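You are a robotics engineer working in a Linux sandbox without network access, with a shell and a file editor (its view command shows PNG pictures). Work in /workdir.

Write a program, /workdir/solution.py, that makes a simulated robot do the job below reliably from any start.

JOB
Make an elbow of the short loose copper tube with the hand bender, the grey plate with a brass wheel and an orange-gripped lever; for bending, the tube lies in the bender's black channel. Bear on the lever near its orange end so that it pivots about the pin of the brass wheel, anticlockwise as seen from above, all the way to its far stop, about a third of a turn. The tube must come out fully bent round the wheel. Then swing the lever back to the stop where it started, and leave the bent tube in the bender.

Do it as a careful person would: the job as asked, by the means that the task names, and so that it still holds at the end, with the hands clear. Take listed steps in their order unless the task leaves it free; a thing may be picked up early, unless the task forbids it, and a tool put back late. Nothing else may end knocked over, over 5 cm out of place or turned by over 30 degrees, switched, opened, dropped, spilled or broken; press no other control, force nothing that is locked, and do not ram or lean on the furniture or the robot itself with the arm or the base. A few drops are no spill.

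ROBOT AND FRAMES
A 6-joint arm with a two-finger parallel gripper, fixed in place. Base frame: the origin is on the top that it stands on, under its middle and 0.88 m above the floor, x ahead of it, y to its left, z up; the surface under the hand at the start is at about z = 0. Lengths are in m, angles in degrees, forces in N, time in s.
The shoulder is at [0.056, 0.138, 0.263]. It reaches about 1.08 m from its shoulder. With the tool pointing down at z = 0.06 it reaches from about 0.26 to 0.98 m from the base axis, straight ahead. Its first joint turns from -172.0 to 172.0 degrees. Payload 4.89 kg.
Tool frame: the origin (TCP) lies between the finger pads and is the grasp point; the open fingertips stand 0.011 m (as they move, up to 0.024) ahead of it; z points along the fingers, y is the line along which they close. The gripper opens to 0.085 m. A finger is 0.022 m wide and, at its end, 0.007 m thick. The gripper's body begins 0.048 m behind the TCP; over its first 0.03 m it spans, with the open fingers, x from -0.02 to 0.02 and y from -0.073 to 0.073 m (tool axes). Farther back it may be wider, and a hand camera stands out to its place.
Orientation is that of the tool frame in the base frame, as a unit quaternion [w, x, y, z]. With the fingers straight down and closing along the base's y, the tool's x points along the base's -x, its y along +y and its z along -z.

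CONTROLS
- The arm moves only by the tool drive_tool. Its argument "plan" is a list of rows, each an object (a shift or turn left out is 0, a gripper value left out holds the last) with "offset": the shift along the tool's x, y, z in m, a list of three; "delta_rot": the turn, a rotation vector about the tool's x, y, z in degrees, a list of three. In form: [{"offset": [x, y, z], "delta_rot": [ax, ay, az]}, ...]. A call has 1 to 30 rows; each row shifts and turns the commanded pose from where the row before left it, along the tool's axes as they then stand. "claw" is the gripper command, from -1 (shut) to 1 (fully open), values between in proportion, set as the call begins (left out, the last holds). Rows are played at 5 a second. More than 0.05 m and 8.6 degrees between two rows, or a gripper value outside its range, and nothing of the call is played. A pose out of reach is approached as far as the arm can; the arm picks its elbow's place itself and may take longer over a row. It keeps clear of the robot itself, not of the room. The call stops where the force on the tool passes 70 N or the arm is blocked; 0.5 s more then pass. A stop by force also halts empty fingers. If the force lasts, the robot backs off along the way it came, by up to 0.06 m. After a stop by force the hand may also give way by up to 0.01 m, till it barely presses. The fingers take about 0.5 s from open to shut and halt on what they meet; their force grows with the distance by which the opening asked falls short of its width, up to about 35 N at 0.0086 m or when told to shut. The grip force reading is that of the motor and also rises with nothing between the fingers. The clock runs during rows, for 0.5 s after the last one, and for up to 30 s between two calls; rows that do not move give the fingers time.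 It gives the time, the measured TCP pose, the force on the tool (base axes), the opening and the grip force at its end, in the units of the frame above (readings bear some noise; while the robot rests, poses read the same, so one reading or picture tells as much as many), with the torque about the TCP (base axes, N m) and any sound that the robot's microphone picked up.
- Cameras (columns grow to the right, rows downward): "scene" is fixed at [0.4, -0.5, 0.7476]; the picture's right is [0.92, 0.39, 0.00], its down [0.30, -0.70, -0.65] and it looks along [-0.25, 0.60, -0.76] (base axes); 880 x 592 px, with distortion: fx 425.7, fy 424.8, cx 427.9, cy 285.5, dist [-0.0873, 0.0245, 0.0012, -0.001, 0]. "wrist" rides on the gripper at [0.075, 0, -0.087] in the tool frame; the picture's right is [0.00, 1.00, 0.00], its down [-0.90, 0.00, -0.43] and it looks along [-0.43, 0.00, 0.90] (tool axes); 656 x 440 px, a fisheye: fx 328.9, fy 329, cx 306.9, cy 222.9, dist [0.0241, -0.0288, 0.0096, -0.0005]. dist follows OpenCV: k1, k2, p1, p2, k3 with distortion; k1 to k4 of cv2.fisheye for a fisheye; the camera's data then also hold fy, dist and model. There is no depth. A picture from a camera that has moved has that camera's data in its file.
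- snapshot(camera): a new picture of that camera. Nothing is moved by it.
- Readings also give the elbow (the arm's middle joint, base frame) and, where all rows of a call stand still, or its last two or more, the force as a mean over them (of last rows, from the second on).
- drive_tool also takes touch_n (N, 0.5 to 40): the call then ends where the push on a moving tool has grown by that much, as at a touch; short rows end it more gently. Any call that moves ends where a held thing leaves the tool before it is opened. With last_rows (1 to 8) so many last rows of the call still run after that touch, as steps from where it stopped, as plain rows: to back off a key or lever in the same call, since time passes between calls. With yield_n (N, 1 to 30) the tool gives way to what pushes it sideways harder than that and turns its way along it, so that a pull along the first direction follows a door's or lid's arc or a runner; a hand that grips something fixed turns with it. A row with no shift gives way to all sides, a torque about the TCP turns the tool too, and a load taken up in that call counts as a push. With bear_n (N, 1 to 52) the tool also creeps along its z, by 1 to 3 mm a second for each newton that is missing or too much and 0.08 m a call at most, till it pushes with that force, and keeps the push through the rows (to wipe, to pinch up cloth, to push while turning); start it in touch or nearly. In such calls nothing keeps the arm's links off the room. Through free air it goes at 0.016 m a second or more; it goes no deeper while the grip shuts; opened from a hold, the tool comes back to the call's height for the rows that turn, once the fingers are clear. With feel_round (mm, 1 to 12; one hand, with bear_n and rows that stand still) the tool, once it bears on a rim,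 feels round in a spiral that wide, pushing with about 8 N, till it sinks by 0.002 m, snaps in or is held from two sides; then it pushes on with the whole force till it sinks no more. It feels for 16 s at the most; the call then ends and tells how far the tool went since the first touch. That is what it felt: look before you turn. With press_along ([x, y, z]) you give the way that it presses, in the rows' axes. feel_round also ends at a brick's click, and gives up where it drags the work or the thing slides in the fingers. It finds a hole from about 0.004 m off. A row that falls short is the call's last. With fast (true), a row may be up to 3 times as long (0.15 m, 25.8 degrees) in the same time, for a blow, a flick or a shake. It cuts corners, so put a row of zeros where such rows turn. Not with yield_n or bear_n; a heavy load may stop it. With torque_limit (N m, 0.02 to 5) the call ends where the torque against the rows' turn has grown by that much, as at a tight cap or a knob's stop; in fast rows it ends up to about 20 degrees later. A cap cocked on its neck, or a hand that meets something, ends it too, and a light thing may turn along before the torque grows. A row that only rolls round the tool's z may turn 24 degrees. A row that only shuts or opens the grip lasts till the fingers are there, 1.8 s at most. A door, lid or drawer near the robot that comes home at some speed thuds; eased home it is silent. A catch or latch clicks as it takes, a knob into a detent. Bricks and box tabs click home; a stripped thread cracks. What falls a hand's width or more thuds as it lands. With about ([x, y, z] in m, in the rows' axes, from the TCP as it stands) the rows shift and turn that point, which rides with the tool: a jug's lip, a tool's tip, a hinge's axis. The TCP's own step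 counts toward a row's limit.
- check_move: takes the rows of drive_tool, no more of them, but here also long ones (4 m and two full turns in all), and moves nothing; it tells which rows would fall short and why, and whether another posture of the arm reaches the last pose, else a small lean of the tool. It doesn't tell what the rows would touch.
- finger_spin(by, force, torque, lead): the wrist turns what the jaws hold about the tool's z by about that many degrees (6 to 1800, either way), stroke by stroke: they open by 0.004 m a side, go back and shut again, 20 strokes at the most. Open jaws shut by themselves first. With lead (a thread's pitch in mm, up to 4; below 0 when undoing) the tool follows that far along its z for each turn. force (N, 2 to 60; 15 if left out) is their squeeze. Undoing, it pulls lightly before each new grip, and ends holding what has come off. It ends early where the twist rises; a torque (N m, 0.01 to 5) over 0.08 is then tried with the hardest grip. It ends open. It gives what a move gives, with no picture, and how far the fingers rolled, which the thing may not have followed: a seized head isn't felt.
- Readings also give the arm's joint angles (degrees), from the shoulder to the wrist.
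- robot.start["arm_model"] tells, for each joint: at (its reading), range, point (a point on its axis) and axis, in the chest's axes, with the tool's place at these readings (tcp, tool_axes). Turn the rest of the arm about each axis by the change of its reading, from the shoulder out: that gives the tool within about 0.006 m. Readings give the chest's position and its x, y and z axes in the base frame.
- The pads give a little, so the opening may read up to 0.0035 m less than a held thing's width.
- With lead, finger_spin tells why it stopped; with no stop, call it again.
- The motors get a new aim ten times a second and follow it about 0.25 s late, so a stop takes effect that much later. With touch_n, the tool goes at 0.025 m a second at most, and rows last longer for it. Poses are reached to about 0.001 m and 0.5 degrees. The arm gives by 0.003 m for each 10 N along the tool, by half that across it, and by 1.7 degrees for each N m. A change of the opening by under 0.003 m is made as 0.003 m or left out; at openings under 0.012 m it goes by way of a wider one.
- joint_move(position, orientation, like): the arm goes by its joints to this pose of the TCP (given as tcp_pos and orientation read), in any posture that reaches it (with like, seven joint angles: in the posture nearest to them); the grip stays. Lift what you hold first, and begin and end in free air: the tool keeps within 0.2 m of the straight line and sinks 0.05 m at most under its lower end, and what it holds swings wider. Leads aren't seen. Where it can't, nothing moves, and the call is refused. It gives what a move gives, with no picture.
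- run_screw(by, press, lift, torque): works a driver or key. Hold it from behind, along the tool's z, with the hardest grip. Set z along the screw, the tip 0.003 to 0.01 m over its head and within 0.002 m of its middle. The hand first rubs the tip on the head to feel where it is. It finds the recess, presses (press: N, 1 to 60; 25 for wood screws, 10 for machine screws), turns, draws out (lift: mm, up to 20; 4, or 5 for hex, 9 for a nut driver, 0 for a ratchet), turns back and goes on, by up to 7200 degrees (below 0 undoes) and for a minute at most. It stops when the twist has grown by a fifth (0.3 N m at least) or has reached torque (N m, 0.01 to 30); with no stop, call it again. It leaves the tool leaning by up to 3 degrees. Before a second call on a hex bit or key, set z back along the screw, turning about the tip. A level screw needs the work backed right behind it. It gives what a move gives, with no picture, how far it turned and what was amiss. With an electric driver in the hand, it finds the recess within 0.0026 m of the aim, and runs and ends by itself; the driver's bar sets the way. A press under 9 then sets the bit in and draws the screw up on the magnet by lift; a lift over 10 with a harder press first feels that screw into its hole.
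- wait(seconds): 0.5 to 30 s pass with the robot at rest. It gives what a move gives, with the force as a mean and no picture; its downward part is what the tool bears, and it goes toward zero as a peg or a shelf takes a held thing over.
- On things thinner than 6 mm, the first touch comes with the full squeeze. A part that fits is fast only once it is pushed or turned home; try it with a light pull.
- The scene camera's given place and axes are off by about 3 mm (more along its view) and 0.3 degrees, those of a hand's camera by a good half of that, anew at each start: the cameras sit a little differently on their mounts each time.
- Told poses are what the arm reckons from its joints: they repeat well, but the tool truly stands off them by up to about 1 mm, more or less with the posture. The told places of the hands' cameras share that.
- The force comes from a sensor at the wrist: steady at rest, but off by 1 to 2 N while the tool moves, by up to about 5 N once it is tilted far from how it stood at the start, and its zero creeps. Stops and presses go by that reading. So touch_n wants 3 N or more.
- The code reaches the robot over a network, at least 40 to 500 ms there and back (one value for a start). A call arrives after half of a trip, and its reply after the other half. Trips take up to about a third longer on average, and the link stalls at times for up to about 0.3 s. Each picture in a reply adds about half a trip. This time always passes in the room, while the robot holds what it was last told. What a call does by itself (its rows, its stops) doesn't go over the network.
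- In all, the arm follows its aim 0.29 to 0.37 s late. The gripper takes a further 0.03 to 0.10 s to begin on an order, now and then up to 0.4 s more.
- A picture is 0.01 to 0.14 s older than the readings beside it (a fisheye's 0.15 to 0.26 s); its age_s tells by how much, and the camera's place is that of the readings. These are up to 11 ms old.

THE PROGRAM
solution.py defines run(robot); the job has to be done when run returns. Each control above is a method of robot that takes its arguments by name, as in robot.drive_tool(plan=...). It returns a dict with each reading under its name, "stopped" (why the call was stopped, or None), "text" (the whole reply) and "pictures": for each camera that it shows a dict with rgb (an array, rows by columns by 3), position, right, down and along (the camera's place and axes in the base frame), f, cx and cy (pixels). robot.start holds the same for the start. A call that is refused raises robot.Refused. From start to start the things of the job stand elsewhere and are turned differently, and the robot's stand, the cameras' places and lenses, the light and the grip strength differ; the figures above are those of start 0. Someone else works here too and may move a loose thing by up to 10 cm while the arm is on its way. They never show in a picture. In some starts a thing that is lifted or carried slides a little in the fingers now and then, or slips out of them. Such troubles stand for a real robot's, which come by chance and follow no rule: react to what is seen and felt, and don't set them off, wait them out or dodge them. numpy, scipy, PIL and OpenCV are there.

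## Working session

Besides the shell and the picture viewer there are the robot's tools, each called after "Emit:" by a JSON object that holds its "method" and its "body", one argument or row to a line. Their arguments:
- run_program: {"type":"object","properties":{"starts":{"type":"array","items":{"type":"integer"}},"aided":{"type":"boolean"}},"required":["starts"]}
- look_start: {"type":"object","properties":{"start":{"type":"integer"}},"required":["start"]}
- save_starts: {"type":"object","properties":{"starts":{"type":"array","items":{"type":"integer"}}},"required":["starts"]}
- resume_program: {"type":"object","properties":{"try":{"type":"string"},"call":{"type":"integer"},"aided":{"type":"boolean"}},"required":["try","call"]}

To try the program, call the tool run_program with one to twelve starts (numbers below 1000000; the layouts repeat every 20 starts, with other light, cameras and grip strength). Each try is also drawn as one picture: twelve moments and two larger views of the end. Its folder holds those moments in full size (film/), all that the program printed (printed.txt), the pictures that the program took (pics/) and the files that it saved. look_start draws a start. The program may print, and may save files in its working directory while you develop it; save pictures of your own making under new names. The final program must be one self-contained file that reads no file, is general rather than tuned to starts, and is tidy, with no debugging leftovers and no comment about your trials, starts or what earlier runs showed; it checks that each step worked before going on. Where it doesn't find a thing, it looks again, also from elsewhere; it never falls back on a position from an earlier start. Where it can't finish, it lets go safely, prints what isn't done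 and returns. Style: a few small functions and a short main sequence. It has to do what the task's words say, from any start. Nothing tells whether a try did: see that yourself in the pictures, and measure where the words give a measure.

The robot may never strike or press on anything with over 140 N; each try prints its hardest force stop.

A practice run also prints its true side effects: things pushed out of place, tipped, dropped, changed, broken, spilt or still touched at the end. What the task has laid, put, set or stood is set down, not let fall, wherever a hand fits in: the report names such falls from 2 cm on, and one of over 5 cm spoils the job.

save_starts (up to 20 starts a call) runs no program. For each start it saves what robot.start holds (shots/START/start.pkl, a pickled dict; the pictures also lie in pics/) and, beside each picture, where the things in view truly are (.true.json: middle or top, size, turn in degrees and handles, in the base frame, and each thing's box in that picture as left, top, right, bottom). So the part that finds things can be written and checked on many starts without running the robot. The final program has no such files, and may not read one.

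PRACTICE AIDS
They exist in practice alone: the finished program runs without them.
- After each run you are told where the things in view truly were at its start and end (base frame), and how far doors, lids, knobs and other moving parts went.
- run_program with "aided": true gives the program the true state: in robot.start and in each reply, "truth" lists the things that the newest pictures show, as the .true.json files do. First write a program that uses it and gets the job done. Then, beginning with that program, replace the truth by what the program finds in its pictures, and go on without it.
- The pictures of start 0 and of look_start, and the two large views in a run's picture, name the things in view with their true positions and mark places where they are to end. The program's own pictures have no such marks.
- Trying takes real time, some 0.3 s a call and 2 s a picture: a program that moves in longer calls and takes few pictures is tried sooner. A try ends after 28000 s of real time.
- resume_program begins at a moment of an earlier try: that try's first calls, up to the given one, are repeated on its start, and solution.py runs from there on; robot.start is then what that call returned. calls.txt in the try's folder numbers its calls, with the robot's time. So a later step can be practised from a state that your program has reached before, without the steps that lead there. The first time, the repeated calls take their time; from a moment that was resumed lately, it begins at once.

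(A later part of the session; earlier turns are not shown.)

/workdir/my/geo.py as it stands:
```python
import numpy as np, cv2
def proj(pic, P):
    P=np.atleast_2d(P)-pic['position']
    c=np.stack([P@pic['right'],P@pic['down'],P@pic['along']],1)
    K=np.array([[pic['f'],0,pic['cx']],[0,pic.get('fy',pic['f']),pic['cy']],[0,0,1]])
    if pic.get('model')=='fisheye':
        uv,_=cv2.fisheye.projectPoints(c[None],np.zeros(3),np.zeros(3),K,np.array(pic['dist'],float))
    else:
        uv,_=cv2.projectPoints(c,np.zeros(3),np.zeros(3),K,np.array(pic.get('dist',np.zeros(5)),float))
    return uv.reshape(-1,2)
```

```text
cmd -1.2 meas 0.02 R 0.2801 z 0.0850 ft 22.6 fr -1.0 fz -0.3 0.0248 31.5 None 73.2 []
cmd -1.9 meas -0.00 R 0.2801 z 0.0850 ft 33.0 fr -2.0 fz -0.2 0.0248 32.4 None 74.6 []
cmd -0.2 meas 0.04 R 0.2802 z 0.0850 ft 6.6 fr 0.6 fz -0.2 0.0248 32.1 None 75.9 []

start 9: the program ran to its end; ended at 88 s after 49 calls; force stops 0; side effects: none; picture: runs/003_start9/film.png
truly, at the start (base frame, m): bender lever middle [0.406, 0.001, 0.083], turned to 0.0 degrees (shut 0.0, open 118.0); second tube wall middle [0.394, 0.092, 0.047], turned to 0.0 degrees (shut 0.0, open 31.0); third tube wall middle [0.458, 0.093, 0.047], turned to 0.0 degrees (shut 0.0, open 31.0); first tube wall middle [0.368, 0.091, 0.047], turned to 0.0 degrees (shut 0.0, open 31.0); soft copper tube middle [0.277, 0.09, 0.047], turned 1.0 degrees
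truly, at the end (base frame, m): bender lever middle [0.406, 0.001, 0.083], turned to 0.0 degrees (shut 0.0, open 118.0); second tube wall middle [0.397, 0.122, 0.047], turned to 31.0 degrees (shut 0.0, open 31.0); first tube wall middle [0.381, 0.103, 0.047], turned to 30.3 degrees (shut 0.0, open 31.0); soft copper tube middle [0.292, 0.092, 0.047], turned 3.0 degrees; third tube wall middle [0.398, 0.184, 0.047], turned to 31.0 degrees (shut 0.0, open 31.0); stubs drawer middle [0.268, 0.041, -0.14], slid to 0.0 (shut 0.0, open 0.368)
truly, parts that move: bender lever turns from 0 (shut) to 118 (open) degrees: 0 at the start, 0 to 118 on the way, 0 at the end; second tube wall turns from 0 (shut) to 31 (open) degrees: 0 at the start, 0 to 31 on the way, 31 at the end; third tube wall turns from 0 (shut) to 31 (open) degrees: 0 at the start, 0 to 31 on the way, 31 at the end; first tube wall turns from 0 (shut) to 31 (open) degrees: 0 at the start, 0 to 30.3 on the way, 30.3 at the end; stubs drawer slides from 0 (shut) to 368 (open) mm: 0 at the start, 0 to 0 on the way, 0 at the end; caps drawer slides from 0 (shut) to 368 (open) mm: 0 at the start, 0 to 0 on the way, 0 at the end; crimp lever turns from 0 (shut) to 90 (open) degrees: -0 at the start, -0 to -0 on the way, -0 at the end
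meas 111.09 R 0.2805 z 0.0856 ft -29.1 fr 2.0 fz 0.3 0.0249 41.2 None 33.4 []
cmd 114.1 meas 111.71 R 0.2806 z 0.0857 ft -29.2 fr -0.2 fz 0.0 0.0249 40.4 None 34.9 []
cmd 114.8 meas 112.47 R 0.2804 z 0.0857 ft -28.8 fr 0.2 fz 0.2 0.0249 40.6 None 36.3 []
cmd 115.5 meas 113.22 R 0.2805 z 0.0856 ft -29.4 fr 2.3 fz 0.2 0.0249 40.6 None 37.8 []
cmd 116.2 meas 113.84 R 0.2805 z 0.0857 ft -29.1 fr 2.0 fz -0.2 0.0249 40.8 None 39.2 []
cmd 116.9 meas 114.70 R 0.2807 z 0.0856 ft -29.1 fr 0.8 fz 0.5 0.0249 40.8 None 40.6 []
cmd 117.6 meas 115.27 R 0.2805 z 0.0856 ft -29.7 fr 1.4 fz 0.1 0.0249 40.6 None 42.0 []
cmd 118.3 meas 115.92 R 0.2804 z 0.0856 ft -28.7 fr 0.6 fz 0.0 0.0249 40.6 None 43.5 []
cmd 119.0 meas 116.66 R 0.2804 z 0.0856 ft -29.6 fr 0.5 fz 0.5 0.0249 40.7 None 45.0 []
cmd 119.7 meas 117.34 R 0.2805 z 0.0856 ft -28.5 fr -0.2 fz 0.2 0.0249 40.7 None 46.5 []
cmd 120.4 meas 118.12 R 0.2806 z 0.0856 ft -29.0 fr -1.0 fz 0.7 0.0249 40.4 None 48.1 []
cmd 121.1 meas 118.15 R 0.2806 z 0.0855 ft -36.8 fr -1.6 fz 0.7 0.0249 41.2 None 49.7 []
cmd 121.8 meas 118.18 R 0.2804 z 0.0855 ft -48.0 fr 1.9 fz 0.8 0.0252 41.0 None 51.2 []
cmd 107.0 meas 108.25 R 0.2807 z 0.0855 ft 22.9 fr -1.7 fz 0.3 0.0249 40.6 None 53.4 []
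cmd 92.1 meas 93.47 R 0.2804 z 0.0857 ft 23.7 fr -1.2 fz -0.4 0.0249 40.7 None 55.6 []
cmd 77.3 meas 78.62 R 0.2804 z 0.0856 ft 23.2 fr 0.4 fz -0.7 0.0249 41.1 None 57.9 []
cmd 62.4 meas 63.86 R 0.2805 z 0.0856 ft 22.2 fr -0.3 fz -1.3 0.0249 40.9 None 60.1 []
cmd 47.6 meas 48.94 R 0.2801 z 0.0857 ft 23.1 fr -0.7 fz -2.2 0.0249 41.3 None 62.4 []
cmd 32.7 meas 34.13 R 0.2802 z 0.0856 ft 23.2 fr -0.3 fz 0.6 0.0249 39.8 None 64.6 []
cmd 17.9 meas 19.27 R 0.2804 z 0.0856 ft 22.6 fr -1.1 fz 0.5 0.0249 40.4 None 66.8 []
cmd 3.0 meas 4.55 R 0.2802 z 0.0855 ft 22.6 fr -0.8 fz 0.2 0.0249 40.4 None 69.0 []
cmd 2.3 meas 3.70 R 0.2801 z 0.0855 ft 22.9 fr -0.5 fz 0.4 0.0249 41.1 None 70.5 []
cmd 1.6 meas 3.01 R 0.2804 z 0.0857 ft 22.4 fr 0.1 fz 0.3 0.0249 41.6 None 71.9 []
cmd 0.9 meas 2.36 R 0.2801 z 0.0857 ft 22.0 fr -0.0 fz 0.3 0.0249 41.2 None 73.4 []
cmd 0.2 meas 1.63 R 0.2803 z 0.0857 ft 22.3 fr 0.3 fz 0.1 0.0249 40.8 None 74.9 []
cmd -0.5 meas 0.97 R 0.2802 z 0.0856 ft 22.5 fr -0.8 fz 0.2 0.0249 40.9 None 76.3 []
cmd -1.2 meas 0.25 R 0.2805 z 0.0855 ft 23.1 fr 0.8 fz 0.6 0.0249 40.9 None 77.7 []
cmd -1.9 meas 0.12 R 0.2802 z 0.0856 ft 33.7 fr 0.4 fz 0.4 0.0249 41.0 None 79.2 []
cmd -0.1 meas 0.14 R 0.2802 z 0.0857 ft 2.4 fr 0.5 fz 0.5 0.0249 41.5 None 80.6 []

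start 10: the program ran to its end; ended at 102 s after 48 calls; force stops 0; side effects: none; picture: runs/003_start10/film.png
truly, at the start (base frame, m): bender lever middle [0.406, 0.001, 0.083], turned to 0.0 degrees (shut 0.0, open 118.0); second tube wall middle [0.394, 0.092, 0.047], turned to 0.0 degrees (shut 0.0, open 31.0); third tube wall middle [0.458, 0.093, 0.047], turned to 0.0 degrees (shut 0.0, open 31.0); first tube wall middle [0.368, 0.091, 0.047], turned to 0.0 degrees (shut 0.0, open 31.0); soft copper tube middle [0.277, 0.09, 0.047], turned 1.0 degrees; spanner middle [0.664, 0.51, 0.589], turned -102.0 degrees
truly, at the end (base frame, m): bender lever middle [0.406, 0.001, 0.083], turned to -0.0 degrees (shut 0.0, open 118.0); second tube wall middle [0.397, 0.122, 0.047], turned to 31.0 degrees (shut 0.0, open 31.0); first tube wall middle [0.381, 0.103, 0.047], turned to 30.3 degrees (shut 0.0, open 31.0); soft copper tube middle [0.292, 0.092, 0.047], turned 3.0 degrees; third tube wall middle [0.398, 0.184, 0.047], turned to 31.0 degrees (shut 0.0, open 31.0); stubs drawer middle [0.268, 0.041, -0.14], slid to 0.0 (shut 0.0, open 0.368)
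truly, parts that move: bender lever turns from 0 (shut) to 118 (open) degrees: 0 at the start, 0 to 118 on the way, -0 at the end; second tube wall turns from 0 (shut) to 31 (open) degrees: 0 at the start, 0 to 31 on the way, 31 at the end; third tube wall turns from 0 (shut) to 31 (open) degrees: 0 at the start, 0 to 31 on the way, 31 at the end; first tube wall turns from 0 (shut) to 31 (open) degrees: 0 at the start, 0 to 30.3 on the way, 30.3 at the end; stubs drawer slides from 0 (shut) to 368 (open) mm: 0 at the start, 0 to 0 on the way, 0 at the end; caps drawer slides from 0 (shut) to 368 (open) mm: 0 at the start, 0 to 0 on the way, 0 at the end; crimp lever turns from 0 (shut) to 90 (open) degrees: -0 at the start, -0 to -0 on the way, -0 at the end
110.75 R 0.2795 z 0.0854 ft -24.0 fr 1.2 fz 0.3 0.0248 29.9 None 37.1 []
cmd 113.4 meas 111.47 R 0.2796 z 0.0853 ft -24.2 fr 1.9 fz 0.3 0.0248 30.2 None 38.8 []
cmd 114.1 meas 112.21 R 0.2796 z 0.0854 ft -23.6 fr 1.3 fz 0.2 0.0248 29.6 None 40.5 []
cmd 114.8 meas 112.91 R 0.2795 z 0.0854 ft -23.2 fr 0.8 fz 0.0 0.0248 29.7 None 42.3 []
cmd 115.5 meas 113.61 R 0.2796 z 0.0852 ft -23.2 fr 1.0 fz 0.0 0.0248 29.3 None 44.0 []
cmd 116.2 meas 114.23 R 0.2795 z 0.0852 ft -23.0 fr -1.0 fz 0.1 0.0248 29.8 None 45.7 []
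cmd 116.9 meas 115.03 R 0.2796 z 0.0854 ft -23.1 fr 0.1 fz 0.3 0.0248 29.8 None 47.4 []
cmd 117.6 meas 115.64 R 0.2794 z 0.0855 ft -23.4 fr 1.0 fz 0.1 0.0248 30.0 None 49.1 []
cmd 118.3 meas 116.35 R 0.2796 z 0.0854 ft -22.7 fr -0.8 fz 0.0 0.0248 29.4 None 50.9 []
cmd 119.0 meas 117.05 R 0.2794 z 0.0854 ft -22.9 fr 2.2 fz 0.1 0.0248 30.1 None 52.6 []
cmd 119.7 meas 117.77 R 0.2795 z 0.0855 ft -23.1 fr -0.4 fz 0.2 0.0248 30.1 None 54.4 []
cmd 120.4 meas 118.09 R 0.2797 z 0.0856 ft -26.3 fr -0.6 fz 0.0 0.0248 29.9 None 56.2 []
cmd 121.1 meas 118.10 R 0.2797 z 0.0856 ft -37.1 fr 1.4 fz 0.1 0.0248 30.1 None 57.9 []
cmd 106.3 meas 107.18 R 0.2795 z 0.0853 ft 17.5 fr -2.0 fz 0.3 0.0248 29.7 None 60.4 []
cmd 91.6 meas 92.46 R 0.2796 z 0.0853 ft 17.7 fr -1.7 fz -0.1 0.0248 29.8 None 62.9 []
cmd 76.8 meas 77.81 R 0.2795 z 0.0854 ft 17.5 fr -1.6 fz 0.4 0.0248 29.8 None 65.4 []
cmd 62.1 meas 63.09 R 0.2793 z 0.0854 ft 17.8 fr 0.4 fz 0.3 0.0248 30.2 None 68.0 []
cmd 47.3 meas 48.17 R 0.2794 z 0.0853 ft 17.4 fr -1.4 fz 0.2 0.0248 29.7 None 70.5 []
cmd 32.5 meas 33.57 R 0.2796 z 0.0854 ft 17.0 fr -1.0 fz -0.1 0.0248 29.7 None 73.2 []
cmd 17.8 meas 18.68 R 0.2791 z 0.0855 ft 17.1 fr -1.7 fz 0.1 0.0248 30.0 None 75.8 []
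cmd 3.0 meas 4.08 R 0.2794 z 0.0853 ft 16.8 fr -2.1 fz -0.0 0.0248 29.8 None 78.3 []
cmd 2.3 meas 3.29 R 0.2796 z 0.0854 ft 17.6 fr -1.5 fz 0.2 0.0248 30.3 None 80.0 []
cmd 1.6 meas 2.53 R 0.2795 z 0.0854 ft 17.4 fr -0.3 fz 0.1 0.0248 29.8 None 81.8 []
cmd 0.9 meas 1.87 R 0.2794 z 0.0855 ft 17.0 fr -0.8 fz -0.1 0.0248 29.6 None 83.5 []
cmd 0.2 meas 1.11 R 0.2794 z 0.0854 ft 18.0 fr -0.8 fz 0.3 0.0248 30.0 None 85.3 []
cmd -0.5 meas 0.46 R 0.2795 z 0.0854 ft 17.0 fr -0.7 fz 0.2 0.0248 29.5 None 87.0 []
cmd -1.2 meas -0.01 R 0.2796 z 0.0856 ft 22.1 fr -1.3 fz 0.1 0.0248 30.0 None 88.7 []
cmd -1.9 meas -0.01 R 0.2796 z 0.0855 ft 32.2 fr -1.2 fz 0.1 0.0248 29.5 None 90.4 []
cmd -0.2 meas 0.01 R 0.2796 z 0.0856 ft 6.9 fr 1.6 fz 0.2 0.0248 29.7 None 92.2 []

start 11: the program ran to its end; ended at 82 s after 47 calls; force stops 0; side effects: none; picture: runs/003_start11/film.png
truly, at the start (base frame, m): bender lever middle [0.406, 0.001, 0.083], turned to 0.0 degrees (shut 0.0, open 118.0); second tube wall middle [0.394, 0.092, 0.047], turned to 0.0 degrees (shut 0.0, open 31.0); fixings pack middle [0.182, 0.458, 0.618], turned 0.0 degrees; soft copper tube middle [0.277, 0.09, 0.047], turned 1.0 degrees; first tube wall middle [0.368, 0.091, 0.047], turned to 0.0 degrees (shut 0.0, open 31.0); third tube wall middle [0.458, 0.093, 0.047], turned to 0.0 degrees (shut 0.0, open 31.0)
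truly, at the end (base frame, m): bender lever middle [0.406, 0.001, 0.083], turned to -0.0 degrees (shut 0.0, open 118.0); second tube wall middle [0.397, 0.122, 0.047], turned to 31.0 degrees (shut 0.0, open 31.0); first tube wall middle [0.381, 0.103, 0.047], turned to 30.4 degrees (shut 0.0, open 31.0); soft copper tube middle [0.292, 0.092, 0.047], turned 3.0 degrees; third tube wall middle [0.398, 0.184, 0.047], turned to 31.0 degrees (shut 0.0, open 31.0); stubs drawer middle [0.268, 0.041, -0.14], slid to 0.0 (shut 0.0, open 0.368)
truly, parts that move: bender lever turns from 0 (shut) to 118 (open) degrees: 0 at the start, 0 to 118 on the way, -0 at the end; second tube wall turns from 0 (shut) to 31 (open) degrees: 0 at the start, 0 to 31 on the way, 31 at the end; first tube wall turns from 0 (shut) to 31 (open) degrees: 0 at the start, 0 to 30.4 on the way, 30.4 at the end; third tube wall turns from 0 (shut) to 31 (open) degrees: 0 at the start, 0 to 31 on the way, 31 at the end; stubs drawer slides from 0 (shut) to 368 (open) mm: 0 at the start, 0 to 0 on the way, 0 at the end; caps drawer slides from 0 (shut) to 368 (open) mm: 0 at the start, 0 to 0 on the way, 0 at the end; crimp lever turns from 0 (shut) to 90 (open) degrees: -0 at the start, -0 to -0 on the way, -0 at the end
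 110.51 R 0.2795 z 0.0847 ft -17.1 fr 2.0 fz -2.2 0.0249 24.3 None 29.4 []
cmd 112.7 meas 111.32 R 0.2794 z 0.0848 ft -16.8 fr 0.2 fz 0.6 0.0249 23.9 None 30.8 []
cmd 113.4 meas 111.98 R 0.2796 z 0.0849 ft -16.3 fr 1.0 fz 0.1 0.0249 24.3 None 32.2 []
cmd 114.1 meas 112.70 R 0.2795 z 0.0848 ft -16.4 fr 1.5 fz 0.6 0.0249 24.1 None 33.5 []
cmd 114.8 meas 113.32 R 0.2796 z 0.0850 ft -16.7 fr 1.4 fz 0.2 0.0249 23.7 None 34.9 []
cmd 115.5 meas 114.03 R 0.2795 z 0.0849 ft -16.3 fr 0.1 fz -0.0 0.0249 23.6 None 36.3 []
cmd 116.2 meas 114.78 R 0.2796 z 0.0849 ft -16.1 fr 0.6 fz 0.0 0.0249 24.2 None 37.7 []
cmd 116.9 meas 115.42 R 0.2795 z 0.0849 ft -15.7 fr -0.3 fz 0.0 0.0249 24.2 None 39.0 []
cmd 117.6 meas 116.19 R 0.2796 z 0.0851 ft -16.1 fr -0.8 fz 0.2 0.0249 23.4 None 40.4 []
cmd 118.3 meas 116.83 R 0.2795 z 0.0850 ft -15.8 fr -0.2 fz 0.3 0.0249 24.0 None 41.8 []
cmd 119.0 meas 117.54 R 0.2795 z 0.0851 ft -16.1 fr -0.0 fz 0.4 0.0249 24.1 None 43.3 []
cmd 119.7 meas 118.10 R 0.2797 z 0.0850 ft -17.5 fr -0.3 fz 0.5 0.0249 23.5 None 44.6 []
cmd 120.4 meas 118.10 R 0.2797 z 0.0850 ft -26.4 fr 0.9 fz -0.3 0.0249 23.9 None 46.0 []
cmd 121.1 meas 118.12 R 0.2795 z 0.0850 ft -36.5 fr -1.1 fz -1.2 0.0249 24.1 None 47.4 []
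cmd 106.3 meas 106.69 R 0.2797 z 0.0849 ft 10.0 fr -2.2 fz 0.7 0.0249 24.0 None 49.5 []
cmd 91.6 meas 92.04 R 0.2794 z 0.0850 ft 10.1 fr -0.6 fz 0.7 0.0249 23.7 None 51.7 []
cmd 76.8 meas 77.17 R 0.2797 z 0.0850 ft 9.8 fr -0.8 fz 0.5 0.0249 24.0 None 53.9 []
cmd 62.1 meas 62.53 R 0.2795 z 0.0849 ft 10.0 fr -1.0 fz 0.4 0.0249 23.7 None 56.1 []
cmd 47.3 meas 47.69 R 0.2794 z 0.0851 ft 9.8 fr -1.1 fz 0.5 0.0249 23.7 None 58.2 []
cmd 32.5 meas 33.04 R 0.2795 z 0.0849 ft 10.0 fr -0.8 fz 0.4 0.0249 23.9 None 60.4 []
cmd 17.8 meas 18.21 R 0.2795 z 0.0849 ft 9.9 fr -1.1 fz 0.4 0.0249 23.3 None 62.5 []
cmd 3.0 meas 3.46 R 0.2796 z 0.0852 ft 10.0 fr -1.0 fz 0.6 0.0249 23.8 None 64.7 []
cmd 2.3 meas 2.71 R 0.2797 z 0.0848 ft 9.6 fr 0.2 fz 0.3 0.0249 23.3 None 66.1 []
cmd 1.6 meas 1.99 R 0.2795 z 0.0850 ft 10.4 fr -1.7 fz 0.4 0.0249 23.9 None 67.5 []
cmd 0.9 meas 1.30 R 0.2796 z 0.0849 ft 9.4 fr -0.8 fz 0.2 0.0249 23.9 None 68.8 []
cmd 0.2 meas 0.65 R 0.2796 z 0.0851 ft 9.8 fr -0.9 fz 0.1 0.0249 23.7 None 70.2 []
cmd -0.5 meas 0.10 R 0.2795 z 0.0850 ft 11.7 fr -1.4 fz -0.0 0.0249 23.7 None 71.5 []
cmd -1.2 meas 0.10 R 0.2795 z 0.0850 ft 25.1 fr -1.2 fz -1.9 0.0249 23.7 None 72.9 []
cmd -0.1 meas 0.10 R 0.2795 z 0.0850 ft 6.8 fr 1.4 fz 0.5 0.0249 24.1 None 74.3 []

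start 12: the program ran to its end; ended at 83 s after 48 calls; force stops 0; side effects: none; picture: runs/003_start12/film.png
truly, at the start (base frame, m): bender lever middle [0.406, 0.001, 0.083], turned to 0.0 degrees (shut 0.0, open 118.0); second tube wall middle [0.394, 0.092, 0.047], turned to 0.0 degrees (shut 0.0, open 31.0); third tube wall middle [0.458, 0.093, 0.047], turned to 0.0 degrees (shut 0.0, open 31.0); first tube wall middle [0.368, 0.091, 0.047], turned to 0.0 degrees (shut 0.0, open 31.0); crimp lever middle [0.92, 0.258, 0.215], turned to -0.0 degrees (shut 0.0, open 90.0); soft copper tube middle [0.277, 0.09, 0.047], turned 1.0 degrees; ringed tube joint middle [0.851, 0.0, 0.011], turned 0.0 degrees; ringed tube joint middle [0.851, -0.055, 0.011], turned 0.0 degrees; ringed tube joint middle [0.851, -0.11, 0.011], turned 0.0 degrees
truly, at the end (base frame, m): bender lever middle [0.406, 0.001, 0.083], turned to -0.0 degrees (shut 0.0, open 118.0); second tube wall middle [0.397, 0.122, 0.047], turned to 31.0 degrees (shut 0.0, open 31.0); first tube wall middle [0.381, 0.103, 0.047], turned to 30.3 degrees (shut 0.0, open 31.0); soft copper tube middle [0.292, 0.092, 0.047], turned 3.0 degrees; third tube wall middle [0.398, 0.184, 0.047], turned to 31.0 degrees (shut 0.0, open 31.0); stubs drawer middle [0.267, 0.041, -0.14], slid to 0.0 (shut 0.0, open 0.368)
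truly, parts that move: bender lever turns from 0 (shut) to 118 (open) degrees: 0 at the start, 0 to 118 on the way, -0 at the end; second tube wall turns from 0 (shut) to 31 (open) degrees: 0 at the start, 0 to 31 on the way, 31 at the end; third tube wall turns from 0 (shut) to 31 (open) degrees: 0 at the start, 0 to 31 on the way, 31 at the end; first tube wall turns from 0 (shut) to 31 (open) degrees: 0 at the start, 0 to 30.3 on the way, 30.3 at the end; crimp lever turns from 0 (shut) to 90 (open) degrees: -0 at the start, -0 to -0 on the way, -0 at the end; stubs drawer slides from 0 (shut) to 368 (open) mm: 0 at the start, 0 to 0 on the way, 0 at the end; caps drawer slides from 0 (shut) to 368 (open) mm: 0 at the start, 0 to 0 on the way, 0 at the end
0845 ft -26.5 fr 2.5 fz -0.1 0.0248 42.8 None 30.9 []
cmd 113.4 meas 111.14 R 0.2798 z 0.0846 ft -26.1 fr 2.3 fz -0.4 0.0248 43.0 None 32.3 []
cmd 114.1 meas 111.83 R 0.2799 z 0.0847 ft -26.0 fr 1.4 fz -0.5 0.0248 42.8 None 33.7 []
cmd 114.8 meas 112.53 R 0.2798 z 0.0849 ft -25.9 fr -0.8 fz -0.3 0.0248 42.8 None 35.0 []
cmd 115.5 meas 113.21 R 0.2799 z 0.0849 ft -26.0 fr 0.1 fz 0.0 0.0248 42.8 None 36.4 []
cmd 116.2 meas 113.92 R 0.2799 z 0.0849 ft -25.3 fr -0.5 fz -0.2 0.0248 43.0 None 37.7 []
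cmd 116.9 meas 114.61 R 0.2799 z 0.0850 ft -25.9 fr -1.5 fz -0.1 0.0248 42.7 None 39.1 []
cmd 117.6 meas 115.29 R 0.2798 z 0.0849 ft -25.6 fr 0.3 fz 0.0 0.0248 42.6 None 40.5 []
cmd 118.3 meas 116.04 R 0.2799 z 0.0850 ft -25.7 fr 0.9 fz -0.1 0.0248 42.9 None 41.8 []
cmd 119.0 meas 116.63 R 0.2799 z 0.0850 ft -25.9 fr 0.4 fz -0.1 0.0248 43.2 None 43.2 []
cmd 119.7 meas 117.42 R 0.2798 z 0.0851 ft -25.4 fr -0.6 fz -0.3 0.0248 42.8 None 44.5 []
cmd 120.4 meas 117.98 R 0.2799 z 0.0851 ft -27.1 fr 0.8 fz -0.2 0.0248 42.5 None 45.9 []
cmd 121.1 meas 117.98 R 0.2799 z 0.0851 ft -37.7 fr -0.8 fz -0.1 0.0248 43.1 None 47.3 []
cmd 106.3 meas 107.31 R 0.2797 z 0.0850 ft 19.9 fr -1.1 fz 1.1 0.0248 41.8 None 49.4 []
cmd 91.6 meas 92.59 R 0.2799 z 0.0850 ft 20.5 fr -2.0 fz 0.8 0.0248 42.8 None 51.6 []
cmd 76.8 meas 77.78 R 0.2798 z 0.0849 ft 20.4 fr -0.5 fz -0.1 0.0248 42.9 None 53.7 []
cmd 62.1 meas 62.91 R 0.2797 z 0.0851 ft 20.1 fr -0.9 fz 0.0 0.0248 42.7 None 55.9 []
cmd 47.3 meas 48.21 R 0.2798 z 0.0850 ft 20.0 fr 0.4 fz -0.8 0.0248 42.8 None 58.1 []
cmd 32.5 meas 33.46 R 0.2798 z 0.0850 ft 20.1 fr -0.5 fz -0.2 0.0248 42.6 None 60.2 []
cmd 17.8 meas 18.78 R 0.2797 z 0.0851 ft 20.1 fr -3.1 fz -0.2 0.0248 42.9 None 62.4 []
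cmd 3.0 meas 4.04 R 0.2795 z 0.0851 ft 20.1 fr -2.0 fz -0.2 0.0248 43.2 None 64.5 []
cmd 2.3 meas 3.36 R 0.2798 z 0.0850 ft 19.8 fr -3.4 fz -0.1 0.0248 42.9 None 65.9 []
cmd 1.6 meas 2.48 R 0.2796 z 0.0851 ft 19.9 fr 0.5 fz -0.1 0.0248 42.7 None 67.2 []
cmd 0.9 meas 1.83 R 0.2796 z 0.0852 ft 20.1 fr -1.1 fz -0.1 0.0248 42.3 None 68.6 []
cmd 0.2 meas 1.20 R 0.2797 z 0.0851 ft 19.4 fr -1.3 fz -0.2 0.0248 43.2 None 70.0 []
cmd -0.5 meas 0.40 R 0.2797 z 0.0852 ft 19.4 fr -0.2 fz 0.1 0.0248 42.3 None 71.3 []
cmd -1.2 meas -0.14 R 0.2795 z 0.0852 ft 22.1 fr -0.1 fz -0.3 0.0248 42.5 None 72.7 []
cmd -1.9 meas -0.14 R 0.2795 z 0.0852 ft 32.7 fr -1.3 fz -0.4 0.0248 42.4 None 74.1 []
cmd -0.3 meas -0.12 R 0.2795 z 0.0852 ft 9.3 fr 0.0 fz -0.4 0.0248 42.6 None 75.4 []
```

```bash
cd /workdir; python3 -c "
import cv2,numpy as np,pickle
a=[];b=[]
for s in range(1,13):
    d=pickle.load(open(f'runs/003_start{s}/shots.pkl','rb'))
    a.append(cv2.resize(d['shots'][1 if s<=8 else 3]['rgb'][:,:,::-1],None,fx=0.65,fy=0.65,interpolation=cv2.INTER_AREA))
    if s<=4: b.append(cv2.resize(d['shots'][2]['rgb'][:,:,::-1],None,fx=0.65,fy=0.65,interpolation=cv2.INTER_AREA))
a+=b
cv2.imwrite('my/w.png',np.vstack([np.hstack(a[4*k:4*k+4]) for k in range(4)]))
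"; sed -n 1,14p runs/003_start1/printed.txt
```

```text
t: 12.2
tcp_pos: [0.4404, -0.0759, 0.0851]
orientation: [-0.002, 0.597, 0.802, -0.003]
wrist_force: [1.0, -0.3, 0.5]
mean force: [0.1, -0.09, 1.2]
torque: [-0.08, 0.11, -0.02]
opening: 0.0247
finger_force: 43.0
joint angles: [-31.3, 12.2, 0.0, 141.2, 153.1, 90.3, 42.0]
elbow: [0.1411, -0.0411, 0.6779]
joints allow a turn about the tool's z of: [130.0, -210.0]
chest position: [0.0, -0.0001, 0.263]
chest axes: [[1.0, 0.0, 0.0], [0.0, 1.0, 0.0], [0.0, 0.0, 1.0]] ['stopped', 'text', 't', 'tcp_pos', 'orientation', 'wrist_force', 'mean force', 'torque', 'opening', 'finger_force', 'joint angles', 'elbow', "joints allow a turn about the tool's z of", 'chest position', 'chest axes', 'truth', 'pictures']
cmd 14.0 meas 13.21 R 0.2796 z 0.0853 ft -15.7 fr 0.3 fz 2.6 0.0247 43.0 None 14.4 []
```

View /workdir/my/w.png

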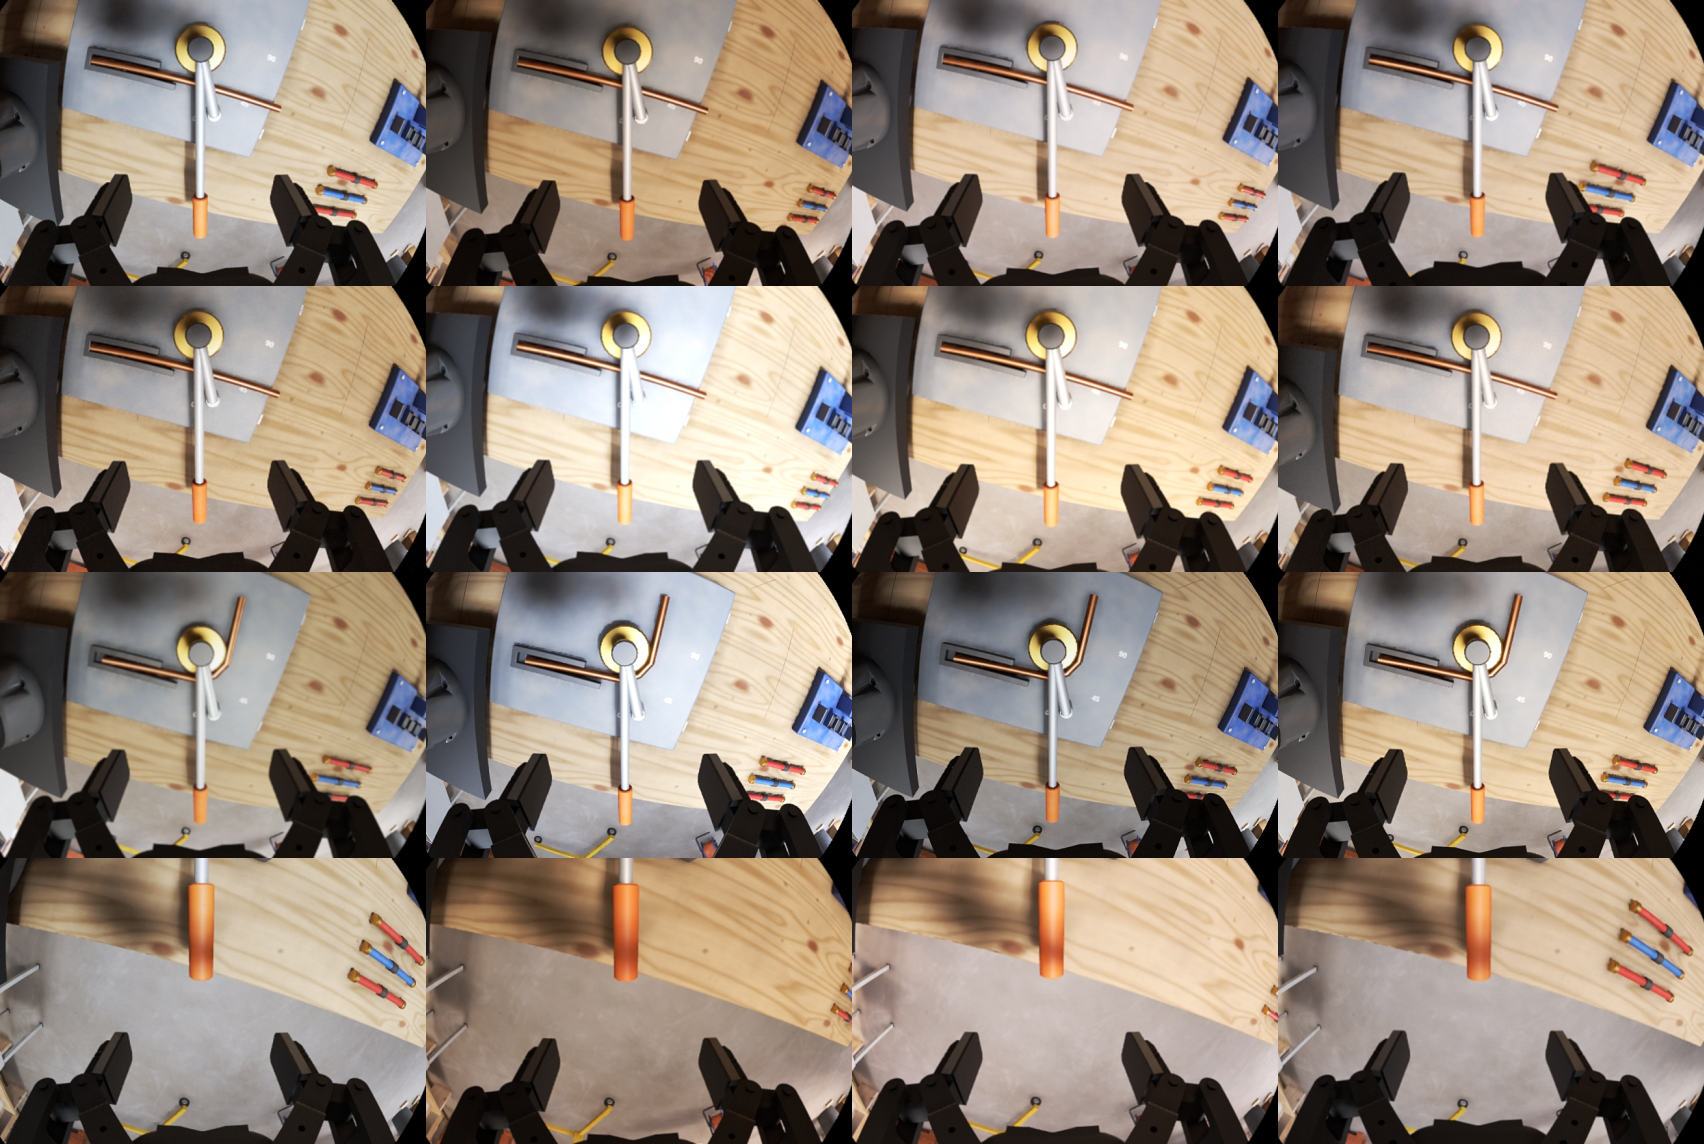

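Emit:
{"method": "save_starts", "body": {
  "starts": [20,21,22,23,24,25,26,27,28,29,30,31,32,33,34,35,36,37,38,39]
}}

```text
shots/20: start.pkl, pics/000_scene.true.json, pics/000_wrist.true.json
shots/21: start.pkl, pics/000_scene.true.json, pics/000_wrist.true.json
shots/22: start.pkl, pics/000_scene.true.json, pics/000_wrist.true.json
shots/23: start.pkl, pics/000_scene.true.json, pics/000_wrist.true.json
shots/24: start.pkl, pics/000_scene.true.json, pics/000_wrist.true.json
shots/25: start.pkl, pics/000_scene.true.json, pics/000_wrist.true.json
shots/26: start.pkl, pics/000_scene.true.json, pics/000_wrist.true.json
shots/27: start.pkl, pics/000_scene.true.json, pics/000_wrist.true.json
shots/28: start.pkl, pics/000_scene.true.json, pics/000_wrist.true.json
shots/29: start.pkl, pics/000_scene.true.json, pics/000_wrist.true.json
shots/30: start.pkl, pics/000_scene.true.json, pics/000_wrist.true.json
shots/31: start.pkl, pics/000_scene.true.json, pics/000_wrist.true.json
shots/32: start.pkl, pics/000_scene.true.json, pics/000_wrist.true.json
shots/33: start.pkl, pics/000_scene.true.json, pics/000_wrist.true.json
shots/34: start.pkl, pics/000_scene.true.json, pics/000_wrist.true.json
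shots/35: start.pkl, pics/000_scene.true.json, pics/000_wrist.true.json
shots/36: start.pkl, pics/000_scene.true.json, pics/000_wrist.true.json
shots/37: start.pkl, pics/000_scene.true.json, pics/000_wrist.true.json
shots/38: start.pkl, pics/000_scene.true.json, pics/000_wrist.true.json
shots/39: start.pkl, pics/000_scene.true.json, pics/000_wrist.true.json
```

Emit:
{"method": "save_starts", "body": {
  "starts": [40,41,42,43,44,45,46,47,48,49,50,51,52,53,54,55,56,57,58,59]
}}

```text
shots/40: start.pkl, pics/000_scene.true.json, pics/000_wrist.true.json
shots/41: start.pkl, pics/000_scene.true.json, pics/000_wrist.true.json
shots/42: start.pkl, pics/000_scene.true.json, pics/000_wrist.true.json
shots/43: start.pkl, pics/000_scene.true.json, pics/000_wrist.true.json
shots/44: start.pkl, pics/000_scene.true.json, pics/000_wrist.true.json
shots/45: start.pkl, pics/000_scene.true.json, pics/000_wrist.true.json
shots/46: start.pkl, pics/000_scene.true.json, pics/000_wrist.true.json
shots/47: start.pkl, pics/000_scene.true.json, pics/000_wrist.true.json
shots/48: start.pkl, pics/000_scene.true.json, pics/000_wrist.true.json
shots/49: start.pkl, pics/000_scene.true.json, pics/000_wrist.true.json
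shots/50: start.pkl, pics/000_scene.true.json, pics/000_wrist.true.json
shots/51: start.pkl, pics/000_scene.true.json, pics/000_wrist.true.json
shots/52: start.pkl, pics/000_scene.true.json, pics/000_wrist.true.json
shots/53: start.pkl, pics/000_scene.true.json, pics/000_wrist.true.json
shots/54: start.pkl, pics/000_scene.true.json, pics/000_wrist.true.json
shots/55: start.pkl, pics/000_scene.true.json, pics/000_wrist.true.json
shots/56: start.pkl, pics/000_scene.true.json, pics/000_wrist.true.json
shots/57: start.pkl, pics/000_scene.true.json, pics/000_wrist.true.json
shots/58: start.pkl, pics/000_scene.true.json, pics/000_wrist.true.json
shots/59: start.pkl, pics/000_scene.true.json, pics/000_wrist.true.json
```

```bash
cd /workdir; cat > my/stat.py <<'E'
import pickle,numpy as np,cv2,json,sys
sys.path.insert(0,'my')
from geo import *
def truth(s):
    T={}
    for c in ('scene','wrist'):
        for t in json.load(open(f'shots/{s}/pics/000_{c}.true.json'))['things']: T.setdefault(t['name'],t)
    return T
def ortho(p,c,z,half,cell):
    t=np.arange(-half,half+cell/2,cell); X,Y=np.meshgrid(t+c[0],t+c[1])
    uv=proj(p,np.stack([X.ravel(),Y.ravel(),np.full(X.size,z)],1)).reshape(*X.shape,2).astype(np.float32)
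    return cv2.remap(p['rgb'],uv[...,0],uv[...,1],cv2.INTER_CUBIC)
if __name__=='__main__':
    rows=[]
    for s in range(60):
        d=pickle.load(open(f'shots/{s}/start.pkl','rb')); p=d['pictures']['scene']
        T=truth(s); L=T['bender lever']
        if s>=20:
            u=T.get('soft copper tube')
            if not(np.allclose(L['pivot'],truth(s%20)['bender lever']['pivot'])) or (u and abs(u['centre'][1]-L['pivot'][1]+0.052)>0.002): print('differs',s,L,u)
        pv=np.array(L['pivot']);h=np.array(L['handles'][0]);u=(h-pv)/0.28;n=np.array([-u[1],u[0],0])
        def samp(P):
            uv=proj(p,P).round().astype(int); return p['rgb'][uv[:,1].clip(0,591),uv[:,0].clip(0,879)].astype(float)
        g=samp(np.array([h+u*a+n*b for a in np.linspace(-.035,.035,15) for b in (-.006,0,.006)]))
        w=samp(np.array([h+u*a+n*b for a in np.linspace(-.045,.0,15) for b in (-.03,.03)]))
        f=lambda c:np.percentile((c[:,0]-c[:,1])/(c[:,0]+10),[5,50,95]).round(2)
        hs=lambda c:np.median(cv2.cvtColor(c[None].astype(np.uint8),cv2.COLOR_RGB2HSV)[0],0)
        rows.append([*f(g),*f(w),*hs(g),*hs(w)])
    np.set_printoptions(suppress=True,linewidth=150,precision=2)
    print(np.percentile(rows,[0,10,50,90,100],axis=0))
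    ims=[]
    for s in (1,2,6,9):
        d=pickle.load(open(f'runs/003_start{s}/shots.pkl','rb'))
        ims.append(np.vstack([ortho(d['shots'][1],d['pv'],0.056,0.06,0.0003),ortho(d['shots'][2],d['h'],0.085,0.06,0.0003)]))
    cv2.imwrite('my/o.png',np.hstack(ims)[:,:,::-1])
E
mv my/stat.py my/st.py; python3 my/st.py
```

```text
[[  0.09   0.12   0.25  -0.02   0.03   0.08   8.    94.   147.    12.    13.5   60.5 ]
 [  0.17   0.24   0.35   0.03   0.07   0.1    9.9  143.8  185.8   15.    49.3  128.45]
 [  0.26   0.38   0.53   0.08   0.1    0.15  13.   182.5  231.5   17.    68.5  199.25]
 [  0.37   0.51   0.6    0.12   0.16   0.21  16.   198.1  255.    19.    96.5  231.05]
 [  0.52   0.55   0.64   0.19   0.23   0.27  20.   208.   255.    20.5  124.   255.  ]]
```

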